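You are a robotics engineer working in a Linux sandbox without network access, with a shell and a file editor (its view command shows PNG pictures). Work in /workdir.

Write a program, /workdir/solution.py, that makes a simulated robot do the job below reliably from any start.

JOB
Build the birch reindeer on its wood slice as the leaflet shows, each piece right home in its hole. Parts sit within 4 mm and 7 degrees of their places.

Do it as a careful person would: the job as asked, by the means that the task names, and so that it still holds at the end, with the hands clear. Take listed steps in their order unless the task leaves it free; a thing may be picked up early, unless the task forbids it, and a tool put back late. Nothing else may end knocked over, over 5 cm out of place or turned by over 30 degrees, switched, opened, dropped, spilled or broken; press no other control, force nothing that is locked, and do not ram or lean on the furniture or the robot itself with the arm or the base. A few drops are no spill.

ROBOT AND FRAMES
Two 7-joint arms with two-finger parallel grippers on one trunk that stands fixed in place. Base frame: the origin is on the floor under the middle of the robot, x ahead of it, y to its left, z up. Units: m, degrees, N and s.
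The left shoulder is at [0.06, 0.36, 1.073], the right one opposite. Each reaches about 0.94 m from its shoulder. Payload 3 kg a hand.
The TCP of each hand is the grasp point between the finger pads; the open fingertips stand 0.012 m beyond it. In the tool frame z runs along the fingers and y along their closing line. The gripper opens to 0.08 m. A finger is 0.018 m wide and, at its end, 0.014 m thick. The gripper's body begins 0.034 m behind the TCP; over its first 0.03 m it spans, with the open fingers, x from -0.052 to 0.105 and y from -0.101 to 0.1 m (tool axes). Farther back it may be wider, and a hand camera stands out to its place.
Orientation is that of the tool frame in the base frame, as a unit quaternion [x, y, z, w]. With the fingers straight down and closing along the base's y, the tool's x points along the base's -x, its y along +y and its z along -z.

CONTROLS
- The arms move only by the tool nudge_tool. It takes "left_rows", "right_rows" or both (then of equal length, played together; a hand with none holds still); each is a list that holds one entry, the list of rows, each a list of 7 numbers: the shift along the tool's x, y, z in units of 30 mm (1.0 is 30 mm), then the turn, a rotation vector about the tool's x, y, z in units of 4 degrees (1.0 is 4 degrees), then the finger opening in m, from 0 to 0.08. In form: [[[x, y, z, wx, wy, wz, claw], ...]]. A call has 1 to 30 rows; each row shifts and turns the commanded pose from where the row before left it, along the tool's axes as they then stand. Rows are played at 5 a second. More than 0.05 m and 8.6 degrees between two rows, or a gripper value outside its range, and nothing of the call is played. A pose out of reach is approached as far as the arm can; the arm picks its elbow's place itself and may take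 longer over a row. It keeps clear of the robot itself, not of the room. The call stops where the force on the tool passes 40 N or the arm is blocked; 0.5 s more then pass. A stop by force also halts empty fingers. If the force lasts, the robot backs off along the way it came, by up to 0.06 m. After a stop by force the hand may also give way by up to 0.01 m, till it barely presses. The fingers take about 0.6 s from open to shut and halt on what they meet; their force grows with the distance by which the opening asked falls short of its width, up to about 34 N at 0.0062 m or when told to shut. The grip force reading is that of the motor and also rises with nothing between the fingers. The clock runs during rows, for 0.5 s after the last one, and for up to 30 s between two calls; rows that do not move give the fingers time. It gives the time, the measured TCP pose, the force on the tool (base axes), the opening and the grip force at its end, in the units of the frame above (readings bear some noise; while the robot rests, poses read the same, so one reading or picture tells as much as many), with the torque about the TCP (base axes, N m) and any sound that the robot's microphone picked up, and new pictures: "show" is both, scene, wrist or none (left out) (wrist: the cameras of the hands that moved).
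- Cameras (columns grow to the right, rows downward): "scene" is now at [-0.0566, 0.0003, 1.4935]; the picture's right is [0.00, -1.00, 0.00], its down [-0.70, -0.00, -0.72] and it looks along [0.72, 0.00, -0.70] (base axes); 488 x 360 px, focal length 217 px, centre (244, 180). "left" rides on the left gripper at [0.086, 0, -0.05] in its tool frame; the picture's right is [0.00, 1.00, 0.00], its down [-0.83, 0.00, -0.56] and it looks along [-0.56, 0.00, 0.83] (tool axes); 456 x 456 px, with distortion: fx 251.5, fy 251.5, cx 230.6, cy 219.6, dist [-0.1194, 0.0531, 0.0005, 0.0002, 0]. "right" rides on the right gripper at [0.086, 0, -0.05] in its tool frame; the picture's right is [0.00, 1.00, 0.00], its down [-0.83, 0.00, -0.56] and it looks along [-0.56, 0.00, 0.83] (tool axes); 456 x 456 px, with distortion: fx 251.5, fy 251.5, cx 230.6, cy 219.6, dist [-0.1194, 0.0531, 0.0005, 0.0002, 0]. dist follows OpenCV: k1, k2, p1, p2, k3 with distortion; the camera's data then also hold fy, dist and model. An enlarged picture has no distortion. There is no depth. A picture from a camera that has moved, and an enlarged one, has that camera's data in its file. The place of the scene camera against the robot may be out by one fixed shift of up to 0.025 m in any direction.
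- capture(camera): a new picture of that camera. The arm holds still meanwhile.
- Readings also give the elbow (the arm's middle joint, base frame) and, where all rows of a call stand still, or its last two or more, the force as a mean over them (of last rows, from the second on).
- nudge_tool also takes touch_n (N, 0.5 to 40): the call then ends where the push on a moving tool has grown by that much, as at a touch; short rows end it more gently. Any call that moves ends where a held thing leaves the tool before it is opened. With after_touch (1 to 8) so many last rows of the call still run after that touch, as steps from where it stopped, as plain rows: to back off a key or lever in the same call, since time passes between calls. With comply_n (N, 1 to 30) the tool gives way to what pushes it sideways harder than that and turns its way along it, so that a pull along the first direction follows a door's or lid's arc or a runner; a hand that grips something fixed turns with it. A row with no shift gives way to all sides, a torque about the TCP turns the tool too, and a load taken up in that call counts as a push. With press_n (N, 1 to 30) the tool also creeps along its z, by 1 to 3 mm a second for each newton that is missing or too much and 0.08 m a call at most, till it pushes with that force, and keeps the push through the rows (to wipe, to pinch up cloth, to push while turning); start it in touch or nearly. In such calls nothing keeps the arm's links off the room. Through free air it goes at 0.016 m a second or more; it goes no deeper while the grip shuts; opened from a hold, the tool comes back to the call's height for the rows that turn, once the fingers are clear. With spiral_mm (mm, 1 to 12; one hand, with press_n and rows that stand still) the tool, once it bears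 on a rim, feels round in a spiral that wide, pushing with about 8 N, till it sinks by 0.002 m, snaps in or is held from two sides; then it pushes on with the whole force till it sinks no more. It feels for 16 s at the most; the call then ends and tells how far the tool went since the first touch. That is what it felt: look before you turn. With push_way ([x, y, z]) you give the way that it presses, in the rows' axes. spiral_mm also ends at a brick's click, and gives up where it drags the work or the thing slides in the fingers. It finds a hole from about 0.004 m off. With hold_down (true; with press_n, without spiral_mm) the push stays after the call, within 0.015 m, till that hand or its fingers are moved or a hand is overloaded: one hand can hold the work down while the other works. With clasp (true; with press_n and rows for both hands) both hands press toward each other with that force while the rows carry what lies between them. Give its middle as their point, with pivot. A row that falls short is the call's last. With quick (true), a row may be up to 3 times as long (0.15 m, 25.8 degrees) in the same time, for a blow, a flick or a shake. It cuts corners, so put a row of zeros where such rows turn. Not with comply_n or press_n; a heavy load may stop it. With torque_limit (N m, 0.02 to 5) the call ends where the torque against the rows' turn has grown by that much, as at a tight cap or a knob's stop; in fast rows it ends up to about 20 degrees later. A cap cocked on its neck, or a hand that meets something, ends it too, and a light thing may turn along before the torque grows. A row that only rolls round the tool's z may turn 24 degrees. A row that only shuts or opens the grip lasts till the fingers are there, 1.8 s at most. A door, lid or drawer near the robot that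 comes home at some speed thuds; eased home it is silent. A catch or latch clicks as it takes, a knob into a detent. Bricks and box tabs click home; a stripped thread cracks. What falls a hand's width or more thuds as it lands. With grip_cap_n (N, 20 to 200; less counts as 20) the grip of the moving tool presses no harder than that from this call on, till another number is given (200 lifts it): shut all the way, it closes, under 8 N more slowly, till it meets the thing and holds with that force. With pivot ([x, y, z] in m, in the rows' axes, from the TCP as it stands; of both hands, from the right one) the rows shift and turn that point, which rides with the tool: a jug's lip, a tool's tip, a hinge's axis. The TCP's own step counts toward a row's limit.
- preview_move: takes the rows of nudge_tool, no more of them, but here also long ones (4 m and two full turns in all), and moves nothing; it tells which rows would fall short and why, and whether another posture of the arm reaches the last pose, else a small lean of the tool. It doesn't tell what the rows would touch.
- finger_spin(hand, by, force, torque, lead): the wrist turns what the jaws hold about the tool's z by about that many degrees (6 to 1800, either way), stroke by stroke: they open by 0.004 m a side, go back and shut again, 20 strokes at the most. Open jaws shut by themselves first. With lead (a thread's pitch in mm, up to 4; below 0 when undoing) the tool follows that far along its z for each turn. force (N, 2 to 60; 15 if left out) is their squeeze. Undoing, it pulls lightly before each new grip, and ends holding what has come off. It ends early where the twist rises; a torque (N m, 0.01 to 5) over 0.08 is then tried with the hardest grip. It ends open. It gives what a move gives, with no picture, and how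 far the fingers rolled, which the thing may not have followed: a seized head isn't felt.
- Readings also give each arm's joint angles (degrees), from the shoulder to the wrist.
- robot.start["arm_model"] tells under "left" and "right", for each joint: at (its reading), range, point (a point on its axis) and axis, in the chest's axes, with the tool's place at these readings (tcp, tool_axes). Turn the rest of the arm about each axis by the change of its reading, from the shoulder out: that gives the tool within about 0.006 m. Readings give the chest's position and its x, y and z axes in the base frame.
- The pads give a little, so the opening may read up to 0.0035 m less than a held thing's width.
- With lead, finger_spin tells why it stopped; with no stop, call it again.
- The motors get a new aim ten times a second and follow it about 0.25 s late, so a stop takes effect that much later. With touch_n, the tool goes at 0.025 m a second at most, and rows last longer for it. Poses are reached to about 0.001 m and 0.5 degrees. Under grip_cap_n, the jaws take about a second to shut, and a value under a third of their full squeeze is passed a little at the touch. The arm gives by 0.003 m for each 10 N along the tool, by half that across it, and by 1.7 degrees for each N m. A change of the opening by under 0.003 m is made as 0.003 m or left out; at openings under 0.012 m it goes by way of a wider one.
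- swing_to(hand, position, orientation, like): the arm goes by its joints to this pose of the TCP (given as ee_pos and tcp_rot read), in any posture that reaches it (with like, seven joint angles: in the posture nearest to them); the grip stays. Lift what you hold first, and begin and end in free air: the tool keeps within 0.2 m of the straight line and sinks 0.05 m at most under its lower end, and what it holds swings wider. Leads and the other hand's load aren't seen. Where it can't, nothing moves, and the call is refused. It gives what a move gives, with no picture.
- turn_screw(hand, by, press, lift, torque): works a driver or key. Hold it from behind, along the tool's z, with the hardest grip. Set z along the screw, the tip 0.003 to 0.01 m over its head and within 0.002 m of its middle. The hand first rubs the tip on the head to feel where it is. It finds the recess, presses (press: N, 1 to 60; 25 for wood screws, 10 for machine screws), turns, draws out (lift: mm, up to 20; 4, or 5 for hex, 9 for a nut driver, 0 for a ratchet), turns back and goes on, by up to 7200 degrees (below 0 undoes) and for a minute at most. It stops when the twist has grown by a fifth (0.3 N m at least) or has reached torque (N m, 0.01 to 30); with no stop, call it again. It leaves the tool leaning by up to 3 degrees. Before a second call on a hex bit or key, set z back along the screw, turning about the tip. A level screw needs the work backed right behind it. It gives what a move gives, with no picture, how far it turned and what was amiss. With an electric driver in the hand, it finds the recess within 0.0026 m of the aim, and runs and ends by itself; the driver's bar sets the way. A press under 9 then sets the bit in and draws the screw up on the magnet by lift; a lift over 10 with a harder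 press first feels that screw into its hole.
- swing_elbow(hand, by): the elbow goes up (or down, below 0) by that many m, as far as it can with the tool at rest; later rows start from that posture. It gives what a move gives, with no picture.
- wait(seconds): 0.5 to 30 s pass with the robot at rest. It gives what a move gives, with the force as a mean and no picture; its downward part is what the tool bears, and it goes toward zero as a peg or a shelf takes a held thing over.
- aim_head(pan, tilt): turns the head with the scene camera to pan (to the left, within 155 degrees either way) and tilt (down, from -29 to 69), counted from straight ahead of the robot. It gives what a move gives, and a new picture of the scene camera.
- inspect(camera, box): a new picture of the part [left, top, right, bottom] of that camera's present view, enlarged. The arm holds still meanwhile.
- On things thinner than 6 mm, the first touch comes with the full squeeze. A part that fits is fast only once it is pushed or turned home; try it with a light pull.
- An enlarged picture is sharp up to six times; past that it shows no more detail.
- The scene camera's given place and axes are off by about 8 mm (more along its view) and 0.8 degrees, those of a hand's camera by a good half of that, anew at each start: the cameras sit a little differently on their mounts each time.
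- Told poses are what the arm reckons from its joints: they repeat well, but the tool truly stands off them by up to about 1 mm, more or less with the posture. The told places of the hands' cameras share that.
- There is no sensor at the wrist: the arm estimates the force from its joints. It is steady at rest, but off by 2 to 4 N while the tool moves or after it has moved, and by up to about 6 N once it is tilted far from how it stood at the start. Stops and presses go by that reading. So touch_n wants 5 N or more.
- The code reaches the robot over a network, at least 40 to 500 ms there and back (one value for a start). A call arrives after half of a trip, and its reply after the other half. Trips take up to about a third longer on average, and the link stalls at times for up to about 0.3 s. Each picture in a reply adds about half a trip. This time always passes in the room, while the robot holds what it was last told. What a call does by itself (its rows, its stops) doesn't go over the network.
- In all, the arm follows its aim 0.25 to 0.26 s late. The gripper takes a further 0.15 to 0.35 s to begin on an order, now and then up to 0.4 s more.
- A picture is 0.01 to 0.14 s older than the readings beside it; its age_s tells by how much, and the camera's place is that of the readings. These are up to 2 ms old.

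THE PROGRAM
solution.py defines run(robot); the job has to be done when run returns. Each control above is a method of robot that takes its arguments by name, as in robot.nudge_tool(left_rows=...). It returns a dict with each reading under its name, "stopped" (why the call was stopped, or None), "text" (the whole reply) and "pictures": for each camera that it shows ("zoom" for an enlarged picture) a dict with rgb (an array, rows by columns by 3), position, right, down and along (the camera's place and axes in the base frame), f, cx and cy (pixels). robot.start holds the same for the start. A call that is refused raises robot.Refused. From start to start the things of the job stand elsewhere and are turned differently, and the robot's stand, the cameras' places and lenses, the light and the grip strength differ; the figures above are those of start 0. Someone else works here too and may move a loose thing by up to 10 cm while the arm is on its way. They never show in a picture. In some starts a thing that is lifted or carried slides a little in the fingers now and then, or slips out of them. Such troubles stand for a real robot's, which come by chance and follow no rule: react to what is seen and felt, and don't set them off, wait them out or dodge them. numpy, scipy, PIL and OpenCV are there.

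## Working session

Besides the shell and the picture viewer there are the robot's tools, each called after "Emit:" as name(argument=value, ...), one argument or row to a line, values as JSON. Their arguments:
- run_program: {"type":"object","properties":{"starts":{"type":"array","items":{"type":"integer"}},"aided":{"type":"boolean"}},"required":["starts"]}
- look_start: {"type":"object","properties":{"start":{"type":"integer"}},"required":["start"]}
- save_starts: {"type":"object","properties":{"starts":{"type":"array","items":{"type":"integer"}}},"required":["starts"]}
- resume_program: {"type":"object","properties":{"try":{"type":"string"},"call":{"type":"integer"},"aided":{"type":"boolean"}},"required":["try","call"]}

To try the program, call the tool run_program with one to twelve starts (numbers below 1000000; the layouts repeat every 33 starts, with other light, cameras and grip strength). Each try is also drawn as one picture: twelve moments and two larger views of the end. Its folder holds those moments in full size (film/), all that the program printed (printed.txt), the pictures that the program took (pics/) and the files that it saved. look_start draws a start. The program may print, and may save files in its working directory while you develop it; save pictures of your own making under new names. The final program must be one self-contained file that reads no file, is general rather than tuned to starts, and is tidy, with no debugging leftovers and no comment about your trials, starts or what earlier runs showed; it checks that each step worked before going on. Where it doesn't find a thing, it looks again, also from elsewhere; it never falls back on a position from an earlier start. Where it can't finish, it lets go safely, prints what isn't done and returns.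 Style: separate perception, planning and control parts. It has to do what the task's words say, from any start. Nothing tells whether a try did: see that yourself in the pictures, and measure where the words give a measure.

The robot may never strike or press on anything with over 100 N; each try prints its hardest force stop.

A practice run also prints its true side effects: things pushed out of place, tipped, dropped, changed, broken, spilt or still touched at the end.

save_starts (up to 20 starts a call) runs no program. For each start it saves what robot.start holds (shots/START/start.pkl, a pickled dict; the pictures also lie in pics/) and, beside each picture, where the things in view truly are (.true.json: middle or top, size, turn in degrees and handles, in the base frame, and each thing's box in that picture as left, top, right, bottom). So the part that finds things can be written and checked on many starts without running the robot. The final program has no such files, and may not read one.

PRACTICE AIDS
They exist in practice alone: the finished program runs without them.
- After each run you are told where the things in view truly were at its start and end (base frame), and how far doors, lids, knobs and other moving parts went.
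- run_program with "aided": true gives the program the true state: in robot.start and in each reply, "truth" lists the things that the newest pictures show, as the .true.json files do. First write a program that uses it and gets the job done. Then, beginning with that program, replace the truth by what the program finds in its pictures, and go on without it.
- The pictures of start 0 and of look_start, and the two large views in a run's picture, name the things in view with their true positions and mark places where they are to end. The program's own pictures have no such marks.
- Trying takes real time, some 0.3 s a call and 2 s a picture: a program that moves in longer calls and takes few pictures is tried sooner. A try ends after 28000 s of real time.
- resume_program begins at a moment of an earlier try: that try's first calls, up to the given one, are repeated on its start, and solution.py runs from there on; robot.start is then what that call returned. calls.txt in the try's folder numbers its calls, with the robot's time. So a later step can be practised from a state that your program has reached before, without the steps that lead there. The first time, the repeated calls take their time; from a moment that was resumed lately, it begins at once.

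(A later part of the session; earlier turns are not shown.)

Emit:
run_program(
  starts=[208,211,214,218,222,224,225,226,227,230],
)

```text
start 208: the program ran to its end; ended at 1139 s after 745 calls; force stops 0; side effects: none; picture: runs/046_start208/film.png
truly, at the start (base frame, m): small birch slice middle [0.724, 0.093, 0.752], turned -100.0 degrees; thin birch leg middle [0.632, 0.408, 0.788], turned -89.0 degrees; thin birch leg middle [0.692, 0.409, 0.788], turned -89.0 degrees; thin birch leg middle [0.632, 0.353, 0.788], turned -89.0 degrees; thin birch leg middle [0.692, 0.354, 0.788], turned -89.0 degrees; reindeer body middle [0.6, -0.105, 0.761], turned 82.0 degrees; thick birch neck middle [0.575, 0.358, 0.77], turned -111.0 degrees; red collar ring middle [0.652, 0.244, 0.747], turned -165.0 degrees; reindeer head middle [0.763, 0.354, 0.757], turned 71.0 degrees; brown antler middle [0.719, -0.205, 0.781], turned -13.0 degrees; brown antler middle [0.729, -0.161, 0.781], turned -13.0 degrees; red nose middle [0.814, -0.188, 0.758], turned 132.0 degrees; white pompom tail middle [0.75, 0.269, 0.76], turned 4.0 degrees; boxwood pick middle [0.618, 0.51, 0.773], turned -90.0 degrees; leg block middle [0.662, 0.353, 0.75], turned -89.0 degrees; boxwood pick middle [0.696, 0.51, 0.773], turned -90.0 degrees
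truly, at the end (base frame, m): small birch slice middle [0.724, 0.093, 0.752], turned -99.0 degrees; thin birch leg middle [0.706, 0.053, 0.792], turned -158.0 degrees; thin birch leg middle [0.721, 0.136, 0.792], turned -174.0 degrees; thin birch leg middle [0.742, 0.133, 0.792], turned -114.0 degrees; thin birch leg middle [0.728, 0.05, 0.792], turned -115.0 degrees; reindeer body middle [0.725, 0.093, 0.844], turned 80.0 degrees; thick birch neck middle [0.717, 0.048, 0.878], turned -142.0 degrees; red collar ring middle [0.717, 0.049, 0.873], turned -160.0 degrees; reindeer head middle [0.714, 0.032, 0.909], turned 79.0 degrees; brown antler middle [0.69, 0.044, 0.947], turned 169.0 degrees; brown antler middle [0.741, 0.035, 0.947], turned -10.0 degrees; red nose middle [0.707, -0.004, 0.9], turned -13.0 degrees; white pompom tail middle [0.734, 0.147, 0.868], turned 10.0 degrees; boxwood pick middle [0.618, 0.51, 0.773], turned -90.0 degrees; brass candle cup middle [0.597, 0.585, 0.756], turned -90.0 degrees; boxwood pick middle [0.696, 0.51, 0.773], turned -90.0 degrees
The leg is in.
The leg is in.
The leg is in.
The leg is in.
The body is in.
The neck is in.
The tail is in.
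The collar is in.
Setback: the head is no longer in the left hand.
The head is in.
The antler is in.
The antler is in.
The nose is in.
The reindeer is built, and every piece was seen in its place.

start 211: the program ran to its end; ended at 1060 s after 702 calls; force stops 0; side effects: none; picture: runs/046_start211/film.png
truly, at the start (base frame, m): small birch slice middle [0.789, 0.087, 0.752], turned -82.0 degrees; thin birch leg middle [0.74, 0.424, 0.788], turned -75.0 degrees; thin birch leg middle [0.798, 0.439, 0.788], turned -75.0 degrees; thin birch leg middle [0.755, 0.37, 0.788], turned -75.0 degrees; thin birch leg middle [0.813, 0.386, 0.788], turned -75.0 degrees; reindeer body middle [0.62, -0.162, 0.761], turned -85.0 degrees; thick birch neck middle [0.662, 0.356, 0.77], turned 41.0 degrees; red collar ring middle [0.787, 0.23, 0.747], turned -159.0 degrees; reindeer head middle [0.643, 0.051, 0.757], turned 116.0 degrees; brown antler middle [0.754, -0.185, 0.781], turned -12.0 degrees; brown antler middle [0.763, -0.141, 0.781], turned -12.0 degrees; red nose middle [0.661, 0.135, 0.758], turned 106.0 degrees; white pompom tail middle [0.827, -0.211, 0.76], turned -108.0 degrees; antler block middle [0.752, -0.111, 0.75], turned -12.0 degrees; boxwood pick middle [0.668, 0.51, 0.773], turned -90.0 degrees; boxwood pick middle [0.746, 0.51, 0.773], turned -90.0 degrees
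truly, at the end (base frame, m): small birch slice middle [0.789, 0.087, 0.752], turned -82.0 degrees; thin birch leg middle [0.794, 0.13, 0.792], turned -142.0 degrees; thin birch leg middle [0.772, 0.127, 0.792], turned -157.0 degrees; thin birch leg middle [0.783, 0.044, 0.792], turned 128.0 degrees; thin birch leg middle [0.805, 0.047, 0.792], turned -127.0 degrees; reindeer body middle [0.789, 0.087, 0.844], turned 97.0 degrees; thick birch neck middle [0.795, 0.042, 0.878], turned 172.0 degrees; red collar ring middle [0.794, 0.042, 0.873], turned -134.0 degrees; reindeer head middle [0.797, 0.025, 0.909], turned 97.0 degrees; brown antler middle [0.771, 0.027, 0.947], turned -173.0 degrees; brown antler middle [0.822, 0.034, 0.947], turned 8.0 degrees; red nose middle [0.802, -0.011, 0.899], turned 4.0 degrees; white pompom tail middle [0.782, 0.14, 0.868], turned -176.0 degrees; boxwood pick middle [0.668, 0.51, 0.773], turned -90.0 degrees; brass candle cup middle [0.647, 0.585, 0.756], turned -90.0 degrees; boxwood pick middle [0.746, 0.51, 0.773], turned -90.0 degrees
The leg is in.
The leg is in.
The leg is in.
The leg is in.
Setback: a move of the right hand was refused: it found no way there; nothing moved.
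The body is in.
The neck is in.
The tail is in.
The collar is in.
The head is in.
The antler is in.
The antler is in.
The nose is in.
The reindeer is built, and every piece was seen in its place.

start 214: the program ran to its end; ended at 2222 s after 1387 calls; force stops 0; side effects: none; picture: runs/046_start214/film.png
truly, at the start (base frame, m): small birch slice middle [0.806, 0.137, 0.752], turned 83.0 degrees; thin birch leg middle [0.638, 0.469, 0.788], turned -88.0 degrees; thin birch leg middle [0.698, 0.471, 0.788], turned -88.0 degrees; thin birch leg middle [0.64, 0.414, 0.788], turned -88.0 degrees; thin birch leg middle [0.7, 0.416, 0.788], turned -88.0 degrees; reindeer body middle [0.853, -0.081, 0.761], turned 104.0 degrees; thick birch neck middle [0.691, 0.07, 0.77], turned 123.0 degrees; red collar ring middle [0.643, 0.029, 0.747], turned -68.0 degrees; reindeer head middle [0.822, 0.303, 0.757], turned 61.0 degrees; brown antler middle [0.772, -0.126, 0.781], turned 7.0 degrees; brown antler middle [0.767, -0.081, 0.781], turned 7.0 degrees; red nose middle [0.704, 0.257, 0.758], turned 130.0 degrees; white pompom tail middle [0.676, 0.134, 0.76], turned 164.0 degrees; antler block middle [0.746, -0.056, 0.75], turned 7.0 degrees; leg block middle [0.67, 0.415, 0.75], turned -88.0 degrees; boxwood pick middle [0.668, 0.56, 0.773], turned -90.0 degrees
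truly, at the end (base frame, m): small birch slice middle [0.805, 0.137, 0.752], turned 83.0 degrees; thin birch leg middle [0.799, 0.18, 0.792], turned -124.0 degrees; thin birch leg middle [0.821, 0.178, 0.792], turned -141.0 degrees; thin birch leg middle [0.811, 0.094, 0.792], turned -19.0 degrees; thin birch leg middle [0.79, 0.097, 0.792], turned 144.0 degrees; reindeer body middle [0.805, 0.137, 0.844], turned 84.0 degrees; thick birch neck middle [0.801, 0.092, 0.878], turned 115.0 degrees; red collar ring middle [0.8, 0.093, 0.873], turned 91.0 degrees; reindeer head middle [0.799, 0.077, 0.91], turned 84.0 degrees; brown antler middle [0.775, 0.088, 0.948], turned 174.0 degrees; brown antler middle [0.826, 0.083, 0.947], turned -6.0 degrees; red nose middle [0.795, 0.04, 0.903], turned 170.0 degrees; white pompom tail middle [0.811, 0.191, 0.868], turned 172.0 degrees; boxwood pick middle [0.668, 0.56, 0.773], turned -90.0 degrees; leg block middle [0.669, 0.415, 0.75], turned -88.0 degrees; brass candle cup middle [0.647, 0.635, 0.756], turned -90.0 degrees
The leg is in.
The leg is in.
The leg is in.
The leg is in.
The body is in.
The neck is in.
The tail is in.
The collar is in.
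The head is in.
The antler is in.
Setback: a move of the left hand was refused: it found no way there; nothing moved.
Setback: the slice and what stands on it are not to be seen where they were.
Setback: the slice and what stands on it are not to be seen where they were.
Setback: a move of the left hand was refused: it found no way there; nothing moved.
Setback: a move of the left hand was refused: it found no way there; nothing moved.
Setback: a move of the left hand was refused: it found no way there; nothing moved.
Setback: a move of the left hand was refused: it found no way there; nothing moved.
Setback: a move of the left hand was refused: it found no way there; nothing moved.
Setback: a move of the left hand was refused: it found no way there; nothing moved.
The antler is in.
The nose is in.
The reindeer is built, and every piece was seen in its place.

start 218: the program ran to its end; ended at 1148 s after 673 calls; force stops 0; side effects: none; picture: runs/046_start218/film.png
truly, at the start (base frame, m): small birch slice middle [0.682, 0.023, 0.752], turned -93.0 degrees; thin birch leg middle [0.759, 0.395, 0.788], turned -106.0 degrees; thin birch leg middle [0.817, 0.378, 0.788], turned -106.0 degrees; thin birch leg middle [0.744, 0.342, 0.788], turned -106.0 degrees; thin birch leg middle [0.802, 0.325, 0.788], turned -106.0 degrees; reindeer body middle [0.599, -0.196, 0.761], turned -75.0 degrees; thick birch neck middle [0.706, 0.204, 0.77], turned -16.0 degrees; red collar ring middle [0.738, 0.155, 0.747], turned 172.0 degrees; reindeer head middle [0.655, 0.171, 0.757], turned 83.0 degrees; brown antler middle [0.736, -0.239, 0.781], turned -8.0 degrees; brown antler middle [0.742, -0.194, 0.781], turned -8.0 degrees; red nose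 middle [0.823, -0.155, 0.758], turned 19.0 degrees; white pompom tail middle [0.807, 0.073, 0.76], turned 9.0 degrees; brass candle cup middle [0.597, 0.675, 0.756], turned -90.0 degrees; brass candle cup middle [0.597, 0.605, 0.756], turned -90.0 degrees; antler block middle [0.729, -0.165, 0.75], turned -8.0 degrees
truly, at the end (base frame, m): small birch slice middle [0.682, 0.023, 0.752], turned -93.0 degrees; thin birch leg middle [0.696, 0.065, 0.792], turned -78.0 degrees; thin birch leg middle [0.674, 0.066, 0.792], turned 176.0 degrees; thin birch leg middle [0.669, -0.018, 0.792], turned -95.0 degrees; thin birch leg middle [0.691, -0.019, 0.792], turned -140.0 degrees; reindeer body middle [0.682, 0.023, 0.844], turned 86.0 degrees; thick birch neck middle [0.679, -0.022, 0.878], turned 42.0 degrees; red collar ring middle [0.678, -0.021, 0.873], turned -102.0 degrees; reindeer head middle [0.677, -0.039, 0.909], turned 87.0 degrees; brown antler middle [0.703, -0.035, 0.947], turned -3.0 degrees; brown antler middle [0.652, -0.032, 0.947], turned 176.0 degrees; red nose middle [0.675, -0.076, 0.899], turned 137.0 degrees; white pompom tail middle [0.686, 0.077, 0.868], turned 140.0 degrees; boxwood pick middle [0.618, 0.46, 0.773], turned -90.0 degrees; brass candle cup middle [0.597, 0.535, 0.756], turned -90.0 degrees; brass candle cup middle [0.597, 0.605, 0.756], turned -90.0 degrees
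The leg is in.
The leg is in.
The leg is in.
The leg is in.
The body is in.
The neck is in.
Setback: no way was found to bring the tail to its place.
The tail is in.
The collar is in.
The head is in.
The antler is in.
The antler is in.
The nose is in.
The reindeer is built, and every piece was seen in its place.

start 222: the program ran to its end; ended at 987 s after 606 calls; force stops 0; side effects: none; picture: runs/046_start222/film.png
truly, at the start (base frame, m): small birch slice middle [0.721, -0.043, 0.752], turned -172.0 degrees; thin birch leg middle [0.614, 0.237, 0.788], turned -94.0 degrees; thin birch leg middle [0.674, 0.232, 0.788], turned -94.0 degrees; thin birch leg middle [0.609, 0.182, 0.788], turned -94.0 degrees; thin birch leg middle [0.669, 0.178, 0.788], turned -94.0 degrees; reindeer body middle [0.599, -0.234, 0.761], turned -90.0 degrees; thick birch neck middle [0.575, 0.305, 0.77], turned -178.0 degrees; red collar ring middle [0.545, -0.059, 0.747], turned 64.0 degrees; reindeer head middle [0.791, 0.146, 0.757], turned 78.0 degrees; brown antler middle [0.711, -0.316, 0.781], turned 10.0 degrees; brown antler middle [0.703, -0.272, 0.781], turned 10.0 degrees; red nose middle [0.58, 0.068, 0.758], turned -150.0 degrees; white pompom tail middle [0.758, -0.19, 0.76], turned 88.0 degrees; boxwood pick middle [0.618, 0.36, 0.773], turned -90.0 degrees; leg block middle [0.639, 0.18, 0.75], turned -94.0 degrees; boxwood pick middle [0.696, 0.36, 0.773], turned -90.0 degrees
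truly, at the end (base frame, m): small birch slice middle [0.721, -0.043, 0.752], turned -172.0 degrees; thin birch leg middle [0.678, -0.038, 0.792], turned -104.0 degrees; thin birch leg middle [0.761, -0.027, 0.792], turned 8.0 degrees; thin birch leg middle [0.764, -0.049, 0.792], turned -112.0 degrees; thin birch leg middle [0.681, -0.06, 0.792], turned -118.0 degrees; reindeer body middle [0.721, -0.044, 0.844], turned 8.0 degrees; thick birch neck middle [0.676, -0.05, 0.878], turned -157.0 degrees; red collar ring middle [0.677, -0.049, 0.873], turned 105.0 degrees; reindeer head middle [0.659, -0.052, 0.909], turned 8.0 degrees; brown antler middle [0.661, -0.026, 0.947], turned 97.0 degrees; brown antler middle [0.669, -0.076, 0.947], turned -82.0 degrees; red nose middle [0.622, -0.057, 0.899], turned -43.0 degrees; white pompom tail middle [0.775, -0.036, 0.868], turned 96.0 degrees; brass candle cup middle [0.597, 0.505, 0.756], turned -90.0 degrees; brass candle cup middle [0.597, 0.435, 0.756], turned -90.0 degrees; brass candle cup middle [0.597, 0.575, 0.756], turned -90.0 degrees
The leg is in.
The leg is in.
The leg is in.
The leg is in.
The body is in.
The neck is in.
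The tail is in.
The collar is in.
The head is in.
The antler is in.
The antler is in.
The nose is in.
The reindeer is built, and every piece was seen in its place.

start 224: the program ran to its end; ended at 1000 s after 647 calls; force stops 0; side effects: none; picture: runs/046_start224/film.png
truly, at the start (base frame, m): small birch slice middle [0.743, -0.088, 0.752], turned -90.0 degrees; thin birch leg middle [0.586, 0.176, 0.788], turned -96.0 degrees; thin birch leg middle [0.646, 0.169, 0.788], turned -96.0 degrees; thin birch leg middle [0.58, 0.121, 0.788], turned -96.0 degrees; thin birch leg middle [0.64, 0.114, 0.788], turned -96.0 degrees; reindeer body middle [0.571, -0.232, 0.761], turned -96.0 degrees; thick birch neck middle [0.582, 0.264, 0.77], turned 172.0 degrees; red collar ring middle [0.729, 0.12, 0.747], turned 88.0 degrees; reindeer head middle [0.606, -0.087, 0.757], turned 88.0 degrees; brown antler middle [0.688, -0.352, 0.781], turned 1.0 degrees; brown antler middle [0.688, -0.307, 0.781], turned 1.0 degrees; red nose middle [0.868, -0.283, 0.758], turned -142.0 degrees; white pompom tail middle [0.796, 0.04, 0.76], turned -171.0 degrees; leg block middle [0.61, 0.118, 0.75], turned -96.0 degrees; boxwood pick middle [0.618, 0.36, 0.773], turned -90.0 degrees; boxwood pick middle [0.696, 0.36, 0.773], turned -90.0 degrees
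truly, at the end (base frame, m): small birch slice middle [0.743, -0.088, 0.752], turned -90.0 degrees; thin birch leg middle [0.755, -0.13, 0.792], turned -128.0 degrees; thin birch leg middle [0.732, -0.046, 0.792], turned -120.0 degrees; thin birch leg middle [0.733, -0.13, 0.792], turned -158.0 degrees; thin birch leg middle [0.754, -0.045, 0.792], turned -159.0 degrees; reindeer body middle [0.743, -0.088, 0.844], turned 91.0 degrees; thick birch neck middle [0.744, -0.133, 0.878], turned 141.0 degrees; red collar ring middle [0.743, -0.133, 0.873], turned 175.0 degrees; reindeer head middle [0.744, -0.15, 0.909], turned 92.0 degrees; brown antler middle [0.718, -0.143, 0.947], turned -178.0 degrees; brown antler middle [0.769, -0.141, 0.947], turned 3.0 degrees; red nose middle [0.745, -0.187, 0.901], turned -146.0 degrees; white pompom tail middle [0.743, -0.034, 0.868], turned -126.0 degrees; brass candle cup middle [0.597, 0.505, 0.756], turned -90.0 degrees; brass candle cup middle [0.597, 0.435, 0.756], turned -90.0 degrees; brass candle cup middle [0.597, 0.575, 0.756], turned -90.0 degrees
The leg is in.
The leg is in.
The leg is in.
The leg is in.
The body is in.
The neck is in.
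The tail is in.
The collar is in.
The head is in.
The antler is in.
The antler is in.
The nose is in.
The reindeer is built, and every piece was seen in its place.

start 225: the program ran to its end; ended at 2091 s after 1153 calls; force stops 0; side effects: none; picture: runs/046_start225/film.png
truly, at the start (base frame, m): small birch slice middle [0.814, 0.001, 0.752], turned -90.0 degrees; thin birch leg middle [0.697, 0.315, 0.788], turned -59.0 degrees; thin birch leg middle [0.749, 0.346, 0.788], turned -59.0 degrees; thin birch leg middle [0.725, 0.268, 0.788], turned -59.0 degrees; thin birch leg middle [0.777, 0.299, 0.788], turned -59.0 degrees; reindeer body middle [0.676, -0.27, 0.761], turned 79.0 degrees; thick birch neck middle [0.773, 0.14, 0.77], turned -123.0 degrees; red collar ring middle [0.679, 0.092, 0.747], turned -17.0 degrees; reindeer head middle [0.679, -0.117, 0.757], turned -34.0 degrees; brown antler middle [0.792, -0.296, 0.781], turned -3.0 degrees; brown antler middle [0.795, -0.251, 0.781], turned -3.0 degrees; red nose middle [0.701, -0.048, 0.758], turned -88.0 degrees; white pompom tail middle [0.859, -0.257, 0.76], turned 154.0 degrees; leg block middle [0.751, 0.283, 0.75], turned -59.0 degrees; boxwood pick middle [0.718, 0.41, 0.773], turned -90.0 degrees; antler block middle [0.779, -0.223, 0.75], turned -3.0 degrees
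truly, at the end (base frame, m): small birch slice middle [0.813, 0.002, 0.752], turned -90.0 degrees; thin birch leg middle [0.824, -0.04, 0.792], turned 154.0 degrees; thin birch leg middle [0.824, 0.044, 0.792], turned 180.0 degrees; thin birch leg middle [0.802, 0.044, 0.792], turned -31.0 degrees; thin birch leg middle [0.802, -0.04, 0.792], turned -163.0 degrees; reindeer body middle [0.814, 0.002, 0.844], turned 90.0 degrees; thick birch neck middle [0.814, -0.042, 0.878], turned 35.0 degrees; red collar ring middle [0.679, 0.092, 0.747], turned -17.0 degrees; reindeer head middle [0.679, -0.117, 0.757], turned -34.0 degrees; brown antler middle [0.792, -0.296, 0.781], turned -3.0 degrees; brown antler middle [0.795, -0.251, 0.781], turned -3.0 degrees; red nose middle [0.701, -0.048, 0.758], turned -88.0 degrees; white pompom tail middle [0.908, 0.021, 0.75], turned -106.0 degrees; boxwood pick middle [0.718, 0.41, 0.773], turned -90.0 degrees; brass candle cup middle [0.697, 0.485, 0.756], turned -90.0 degrees; brass candle cup middle [0.697, 0.555, 0.756], turned -90.0 degrees
Setback: the leg is no longer in the left hand.
The leg is in.
The leg is in.
The leg is in.
The leg is in.
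The body is in.
Setback: the neck is no longer in the left hand.
The neck is in.
Setback: the tail is no longer in the right hand.
Setback: no way was found to bring the tail to its place.
Setback: the tail is not where it was.
Setback: no way was found to bring the tail to its place.
Setback: the tail is not where it was.
Setback: the tail is not where it was.
Setback: the tail is not where it was.
Setback: the tail is not where it was.
Setback: the tail is not where it was.
Setback: the tail is not where it was.
Setback: the tail is not where it was.
Setback: the tail is not where it was.
Not done: tail, collar, head, antler, antler, nose

start 226: the program ran to its end; ended at 2079 s after 1257 calls; force stops 0; side effects: none; picture: runs/046_start226/film.png
truly, at the start (base frame, m): small birch slice middle [0.782, 0.066, 0.752], turned 88.0 degrees; thin birch leg middle [0.795, 0.348, 0.788], turned -92.0 degrees; thin birch leg middle [0.855, 0.346, 0.788], turned -92.0 degrees; thin birch leg middle [0.793, 0.293, 0.788], turned -92.0 degrees; thin birch leg middle [0.853, 0.291, 0.788], turned -92.0 degrees; reindeer body middle [0.66, -0.257, 0.761], turned -86.0 degrees; thick birch neck middle [0.748, 0.207, 0.77], turned -179.0 degrees; red collar ring middle [0.685, 0.225, 0.747], turned 43.0 degrees; reindeer head middle [0.645, 0.01, 0.757], turned -51.0 degrees; brown antler middle [0.875, -0.308, 0.781], turned 1.0 degrees; brown antler middle [0.874, -0.263, 0.781], turned 1.0 degrees; red nose middle [0.676, -0.131, 0.758], turned 22.0 degrees; white pompom tail middle [0.795, -0.275, 0.76], turned -116.0 degrees; tall red candle middle [0.67, 0.84, 0.801], turned -90.0 degrees; silver ball pick middle [0.695, 0.762, 0.773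], turned -90.0 degrees; brass candle cup middle [0.647, 0.625, 0.756], turned -90.0 degrees
truly, at the end (base frame, m): small birch slice middle [0.782, 0.066, 0.752], turned 88.0 degrees; thin birch leg middle [0.795, 0.108, 0.792], turned 176.0 degrees; thin birch leg middle [0.791, 0.023, 0.792], turned -170.0 degrees; thin birch leg middle [0.773, 0.108, 0.792], turned -107.0 degrees; thin birch leg middle [0.77, 0.024, 0.792], turned -122.0 degrees; reindeer body middle [0.782, 0.066, 0.844], turned -92.0 degrees; reindeer head middle [0.786, 0.129, 0.909], turned -92.0 degrees; red nose middle [0.676, -0.131, 0.758], turned 22.0 degrees; boxwood pick middle [0.668, 0.41, 0.773], turned -90.0 degrees; brass candle cup middle [0.647, 0.485, 0.756], turned -90.0 degrees; brass candle cup middle [0.647, 0.555, 0.756], turned -90.0 degrees; brass candle cup middle [0.647, 0.625, 0.756], turned -90.0 degrees; boxwood pick middle [0.746, 0.41, 0.773], turned -90.0 degrees; silver ball pick middle [0.695, 0.762, 0.773], turned -90.0 degrees; large birch slice middle [0.8, 0.59, 0.769], turned -90.0 degrees; greenery block middle [0.785, 0.41, 0.752], turned -90.0 degrees
The leg is in.
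The leg is in.
The leg is in.
The leg is in.
The body is in.
The neck is in.
The tail is in.
The collar is in.
Setback: the head is not where it was.
The head is in.
The antler is in.
Setback: the antler is not where it was.
Setback: the antler is not where it was.
Setback: the antler is not where it was.
Setback: the antler is not where it was.
Setback: the antler is not where it was.
Setback: the antler is not where it was.
Setback: the antler is not where it was.
Setback: the antler is not where it was.
Setback: the antler is not where it was.
Setback: the antler is not where it was.
Setback: the antler is not where it was.
Setback: the antler is not where it was.
Not done: antler, nose

start 227: the program ran to its end; ended at 942 s after 632 calls; force stops 0; side effects: none; picture: runs/046_start227/film.png
truly, at the start (base frame, m): small birch slice middle [0.804, 0.123, 0.752], turned -164.0 degrees; thin birch leg middle [0.67, 0.405, 0.788], turned -108.0 degrees; thin birch leg middle [0.727, 0.386, 0.788], turned -108.0 degrees; thin birch leg middle [0.653, 0.352, 0.788], turned -108.0 degrees; thin birch leg middle [0.71, 0.334, 0.788], turned -108.0 degrees; reindeer body middle [0.653, -0.142, 0.761], turned -107.0 degrees; thick birch neck middle [0.635, 0.205, 0.77], turned 77.0 degrees; red collar ring middle [0.801, 0.322, 0.747], turned 90.0 degrees; reindeer head middle [0.635, 0.116, 0.757], turned 153.0 degrees; brown antler middle [0.758, -0.192, 0.781], turned 0.0 degrees; brown antler middle [0.758, -0.147, 0.781], turned 0.0 degrees; red nose middle [0.903, -0.127, 0.758], turned 103.0 degrees; white pompom tail middle [0.831, -0.037, 0.76], turned -113.0 degrees; antler block middle [0.74, -0.12, 0.75], turned 0.0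 degrees; leg block middle [0.682, 0.343, 0.75], turned -108.0 degrees; boxwood pick middle [0.668, 0.51, 0.773], turned -90.0 degrees
truly, at the end (base frame, m): small birch slice middle [0.805, 0.123, 0.752], turned -164.0 degrees; thin birch leg middle [0.842, 0.145, 0.792], turned 147.0 degrees; thin birch leg middle [0.767, 0.101, 0.792], turned -122.0 degrees; thin birch leg middle [0.848, 0.124, 0.792], turned 30.0 degrees; thin birch leg middle [0.761, 0.122, 0.792], turned -123.0 degrees; reindeer body middle [0.804, 0.123, 0.844], turned 16.0 degrees; thick birch neck middle [0.761, 0.11, 0.878], turned 91.0 degrees; red collar ring middle [0.761, 0.11, 0.873], turned 77.0 degrees; reindeer head middle [0.744, 0.106, 0.909], turned 16.0 degrees; brown antler middle [0.742, 0.132, 0.947], turned 106.0 degrees; brown antler middle [0.756, 0.083, 0.947], turned -74.0 degrees; red nose middle [0.708, 0.096, 0.899], turned -114.0 degrees; white pompom tail middle [0.856, 0.137, 0.868], turned -113.0 degrees; boxwood pick middle [0.668, 0.51, 0.773], turned -90.0 degrees; brass candle cup middle [0.647, 0.585, 0.756], turned -90.0 degrees; boxwood pick middle [0.746, 0.51, 0.773], turned -90.0 degrees
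The leg is in.
The leg is in.
The leg is in.
The leg is in.
The body is in.
The neck is in.
The tail is in.
The collar is in.
The head is in.
The antler is in.
The antler is in.
The nose is in.
The reindeer is built, and every piece was seen in its place.

start 230: the program ran to its end; ended at 1447 s after 820 calls; force stops 0; side effects: none; picture: runs/046_start230/film.png
truly, at the start (base frame, m): small birch slice middle [0.737, -0.029, 0.752], turned -87.0 degrees; thin birch leg middle [0.656, 0.339, 0.788], turned -106.0 degrees; thin birch leg middle [0.714, 0.322, 0.788], turned -106.0 degrees; thin birch leg middle [0.641, 0.286, 0.788], turned -106.0 degrees; thin birch leg middle [0.699, 0.269, 0.788], turned -106.0 degrees; reindeer body middle [0.611, -0.234, 0.761], turned -101.0 degrees; thick birch neck middle [0.771, 0.273, 0.77], turned 14.0 degrees; red collar ring middle [0.585, 0.019, 0.747], turned 99.0 degrees; reindeer head middle [0.598, -0.064, 0.757], turned -137.0 degrees; brown antler middle [0.74, -0.292, 0.781], turned 2.0 degrees; brown antler middle [0.738, -0.247, 0.781], turned 2.0 degrees; red nose middle [0.728, 0.104, 0.758], turned 107.0 degrees; white pompom tail middle [0.826, -0.204, 0.76], turned 53.0 degrees; leg block middle [0.67, 0.277, 0.75], turned -106.0 degrees; antler block middle [0.719, -0.22, 0.75], turned 2.0 degrees; boxwood pick middle [0.618, 0.41, 0.773], turned -90.0 degrees
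truly, at the end (base frame, m): small birch slice middle [0.736, -0.029, 0.752], turned -87.0 degrees; thin birch leg middle [0.745, 0.013, 0.792], turned 138.0 degrees; thin birch leg middle [0.75, -0.071, 0.792], turned -163.0 degrees; thin birch leg middle [0.728, -0.072, 0.792], turned 78.0 degrees; thin birch leg middle [0.723, 0.012, 0.792], turned -118.0 degrees; reindeer body middle [0.737, -0.03, 0.844], turned -87.0 degrees; thick birch neck middle [0.734, 0.015, 0.878], turned 30.0 degrees; red collar ring middle [0.734, 0.015, 0.873], turned -153.0 degrees; reindeer head middle [0.732, 0.031, 0.91], turned -85.0 degrees; brown antler middle [0.708, 0.02, 0.947], turned -175.0 degrees; brown antler middle [0.759, 0.024, 0.947], turned 5.0 degrees; red nose middle [0.729, 0.068, 0.902], turned 13.0 degrees; white pompom tail middle [0.74, -0.084, 0.868], turned 71.0 degrees; boxwood pick middle [0.618, 0.41, 0.773], turned -90.0 degrees; brass candle cup middle [0.597, 0.485, 0.756], turned -90.0 degrees; brass candle cup middle [0.597, 0.555, 0.756], turned -90.0 degrees
The leg is in.
The leg is in.
The leg is in.
The leg is in.
The body is in.
The neck is in.
The tail is in.
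The collar is in.
The head is in.
Setback: the antler cannot be put in as it is held.
Setback: the antler cannot be put in as it is held.
Setback: the antler cannot be put in as it is held.
The antler is in.
The antler is in.
The nose is in.
The reindeer is built, and every piece was seen in its place.
```

```bash
cd /workdir; ls runs/046_start226/pics | wc -l; ls runs/046_start226/pics | tail -8; cat runs/046_start226/pics/$(ls runs/046_start226/pics | grep json | tail -1); echo; cat mont.py | head -20; awk '{print $1,$2,$4}' runs/046_start226/calls.txt | sed -n '560,720p' | awk '{printf "%s:%d:%s ", $1,$2,substr($3,1,1)}'
```

```text
552
984_zoom.json
984_zoom.png
989_zoom.json
989_zoom.png
993_zoom.json
993_zoom.png
996_zoom.json
996_zoom.png
{"position": [0.6007, 0.2399, 1.1298], "right": [-0.0024, 1.0, 0.001], "down": [0.9251, 0.0018, 0.3796], "along": [0.3796, 0.0018, -0.9251], "f": 313.8, "cx": 228.8, "cy": 293.3, "age_s": 0.045}
import sys, cv2, numpy as np
# usage: mont.py out cols scale files...
out=sys.argv[1]; cols=int(sys.argv[2]); sc=float(sys.argv[3]); fs=sys.argv[4:]
ims=[cv2.imread(f) for f in fs]
ims=[cv2.resize(i,None,fx=sc,fy=sc,interpolation=cv2.INTER_CUBIC if sc>=1 else cv2.INTER_AREA) for i in ims]
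h=max(i.shape[0] for i in ims); w=max(i.shape[1] for i in ims)
rows=(len(ims)+cols-1)//cols
M=np.zeros((rows*h,cols*w,3),np.uint8)
for k,i in enumerate(ims):
    r,c=divmod(k,cols); M[r*h:r*h+i.shape[0],c*w:c*w+i.shape[1]]=i
    cv2.putText(M,'/'.join(fs[k].split('/')[-3::2])[-30:],(c*w+3,r*h+12),cv2.FONT_HERSHEY_SIMPLEX,0.4,(0,255,255),1)
cv2.imwrite(out,M)
560:885:s 561:888:s 562:889:n 563:893:s 564:895:s 565:897:n 566:897:i 567:899:s 568:900:n 569:900:i 570:900:i 571:907:n 572:908:n 573:908:n 574:909:n 575:910:n 576:911:n 577:912:n 578:912:n 579:913:n 580:914:n 581:915:n 582:916:n 583:916:i 584:916:i 585:918:n 586:918:i 587:919:i 588:921:n 589:921:n 590:922:n 591:925:n 592:925:i 593:925:i 594:931:s 595:933:s 596:934:s 597:936:n 598:937:n 599:939:n 600:942:s 601:945:s 602:946:n 603:946:i 604:947:s 605:948:n 606:948:i 607:950:n 608:953:n 609:954:n 610:954:n 611:955:n 612:957:n 613:958:n 614:960:s 615:962:s 616:964:n 617:967:s 618:969:n 619:969:i 620:969:i 621:970:n 622:972:s 623:974:n 624:975:n 625:975:n 626:976:n 627:980:n 628:981:n 629:984:n 630:985:n 631:987:s 632:989:s 633:991:n 634:993:n 635:994:n 636:996:s 637:998:s 638:1000:n 639:1000:i 640:1001:s 641:1003:n 642:1003:i 643:1006:s 644:1007:n 645:1007:i 646:1008:s 647:1009:n 648:1010:i 649:1012:n 650:1013:n 651:1015:s 652:1016:n 653:1016:i 654:1019:s 655:1021:n 656:1021:i 657:1023:s 658:1026:s 659:1027:n 660:1027:i 661:1029:s 662:1030:n 663:1030:i 664:1031:s 665:1033:n 666:1033:i 667:1035:s 668:1038:s 669:1039:n 670:1041:s 671:1042:n 672:1043:i 673:1044:s 674:1045:n 675:1045:i 676:1047:s 677:1050:n 678:1050:i 679:1053:s 680:1056:s 681:1057:n 682:1057:i 683:1058:s 684:1060:n 685:1060:i 686:1064:s 687:1066:s 688:1067:n 689:1067:i 690:1069:s 691:1071:s 692:1072:n 693:1072:i 694:1086:n 695:1088:s 696:1089:n 697:1089:i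 698:1090:s 699:1091:n 700:1091:i 701:1094:n 702:1096:s 703:1098:s 704:1099:n 705:1101:n 706:1102:s 707:1104:s 708:1105:n 709:1105:i 710:1107:s 711:1109:n 712:1110:i 713:1112:s 714:1115:s 715:1116:n 716:1116:i 717:1118:s 718:1120:n 719:1120:i 720:1122:s 
```

View /workdir/runs/046_start226/film.png

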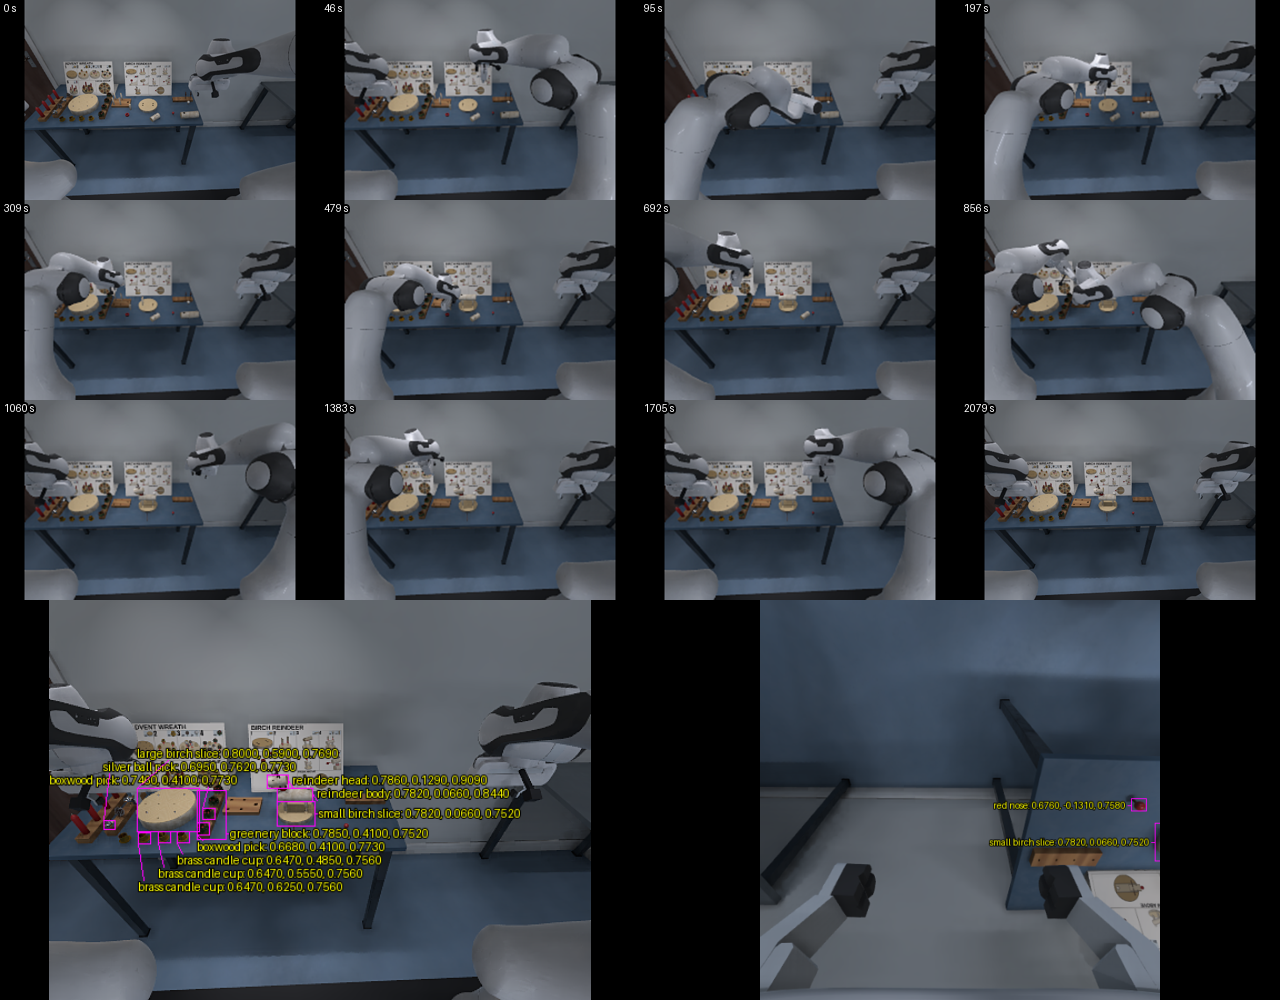

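```bash
cd /workdir && ls && wc -l src/* && cat runs/046_start226/printed.txt | tail -40 && ls runs/046_start226/pics | tail -60 | tr '\n' ' '
```

```text
build.sh
dev
lay.py
mont.py
pics
plotlay.py
prog.py
runs
shots
solution.py
src
start0
    37 src/00_head.py
   199 src/10_geometry.py
   445 src/20_models.py
   261 src/30_perception.py
   333 src/35_edges.py
   669 src/40_planning.py
   107 src/50_control.py
   618 src/60_job.py
  2669 total
The leg is in.
The leg is in.
The leg is in.
The leg is in.
The body is in.
The neck is in.
The tail is in.
The collar is in.
Setback: the head is not where it was.
The head is in.
The antler is in.
Setback: the antler is not where it was.
Setback: the antler is not where it was.
Setback: the antler is not where it was.
Setback: the antler is not where it was.
Setback: the antler is not where it was.
Setback: the antler is not where it was.
Setback: the antler is not where it was.
Setback: the antler is not where it was.
Setback: the antler is not where it was.
Setback: the antler is not where it was.
Setback: the antler is not where it was.
Setback: the antler is not where it was.
Not done: antler, nose
881_zoom.json 881_zoom.png 884_zoom.json 884_zoom.png 888_zoom.json 888_zoom.png 891_zoom.json 891_zoom.png 894_zoom.json 894_zoom.png 901_zoom.json 901_zoom.png 904_zoom.json 904_zoom.png 907_zoom.json 907_zoom.png 911_zoom.json 911_zoom.png 914_zoom.json 914_zoom.png 921_zoom.json 921_zoom.png 924_zoom.json 924_zoom.png 927_zoom.json 927_zoom.png 931_zoom.json 931_zoom.png 936_zoom.json 936_zoom.png 939_zoom.json 939_zoom.png 943_zoom.json 943_zoom.png 946_zoom.json 946_zoom.png 949_zoom.json 949_zoom.png 955_zoom.json 955_zoom.png 958_zoom.json 958_zoom.png 961_zoom.json 961_zoom.png 965_zoom.json 965_zoom.png 968_zoom.json 968_zoom.png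 972_zoom.json 972_zoom.png 976_zoom.json 976_zoom.png 984_zoom.json 984_zoom.png 989_zoom.json 989_zoom.png 993_zoom.json 993_zoom.png 996_zoom.json 996_zoom.png 
```

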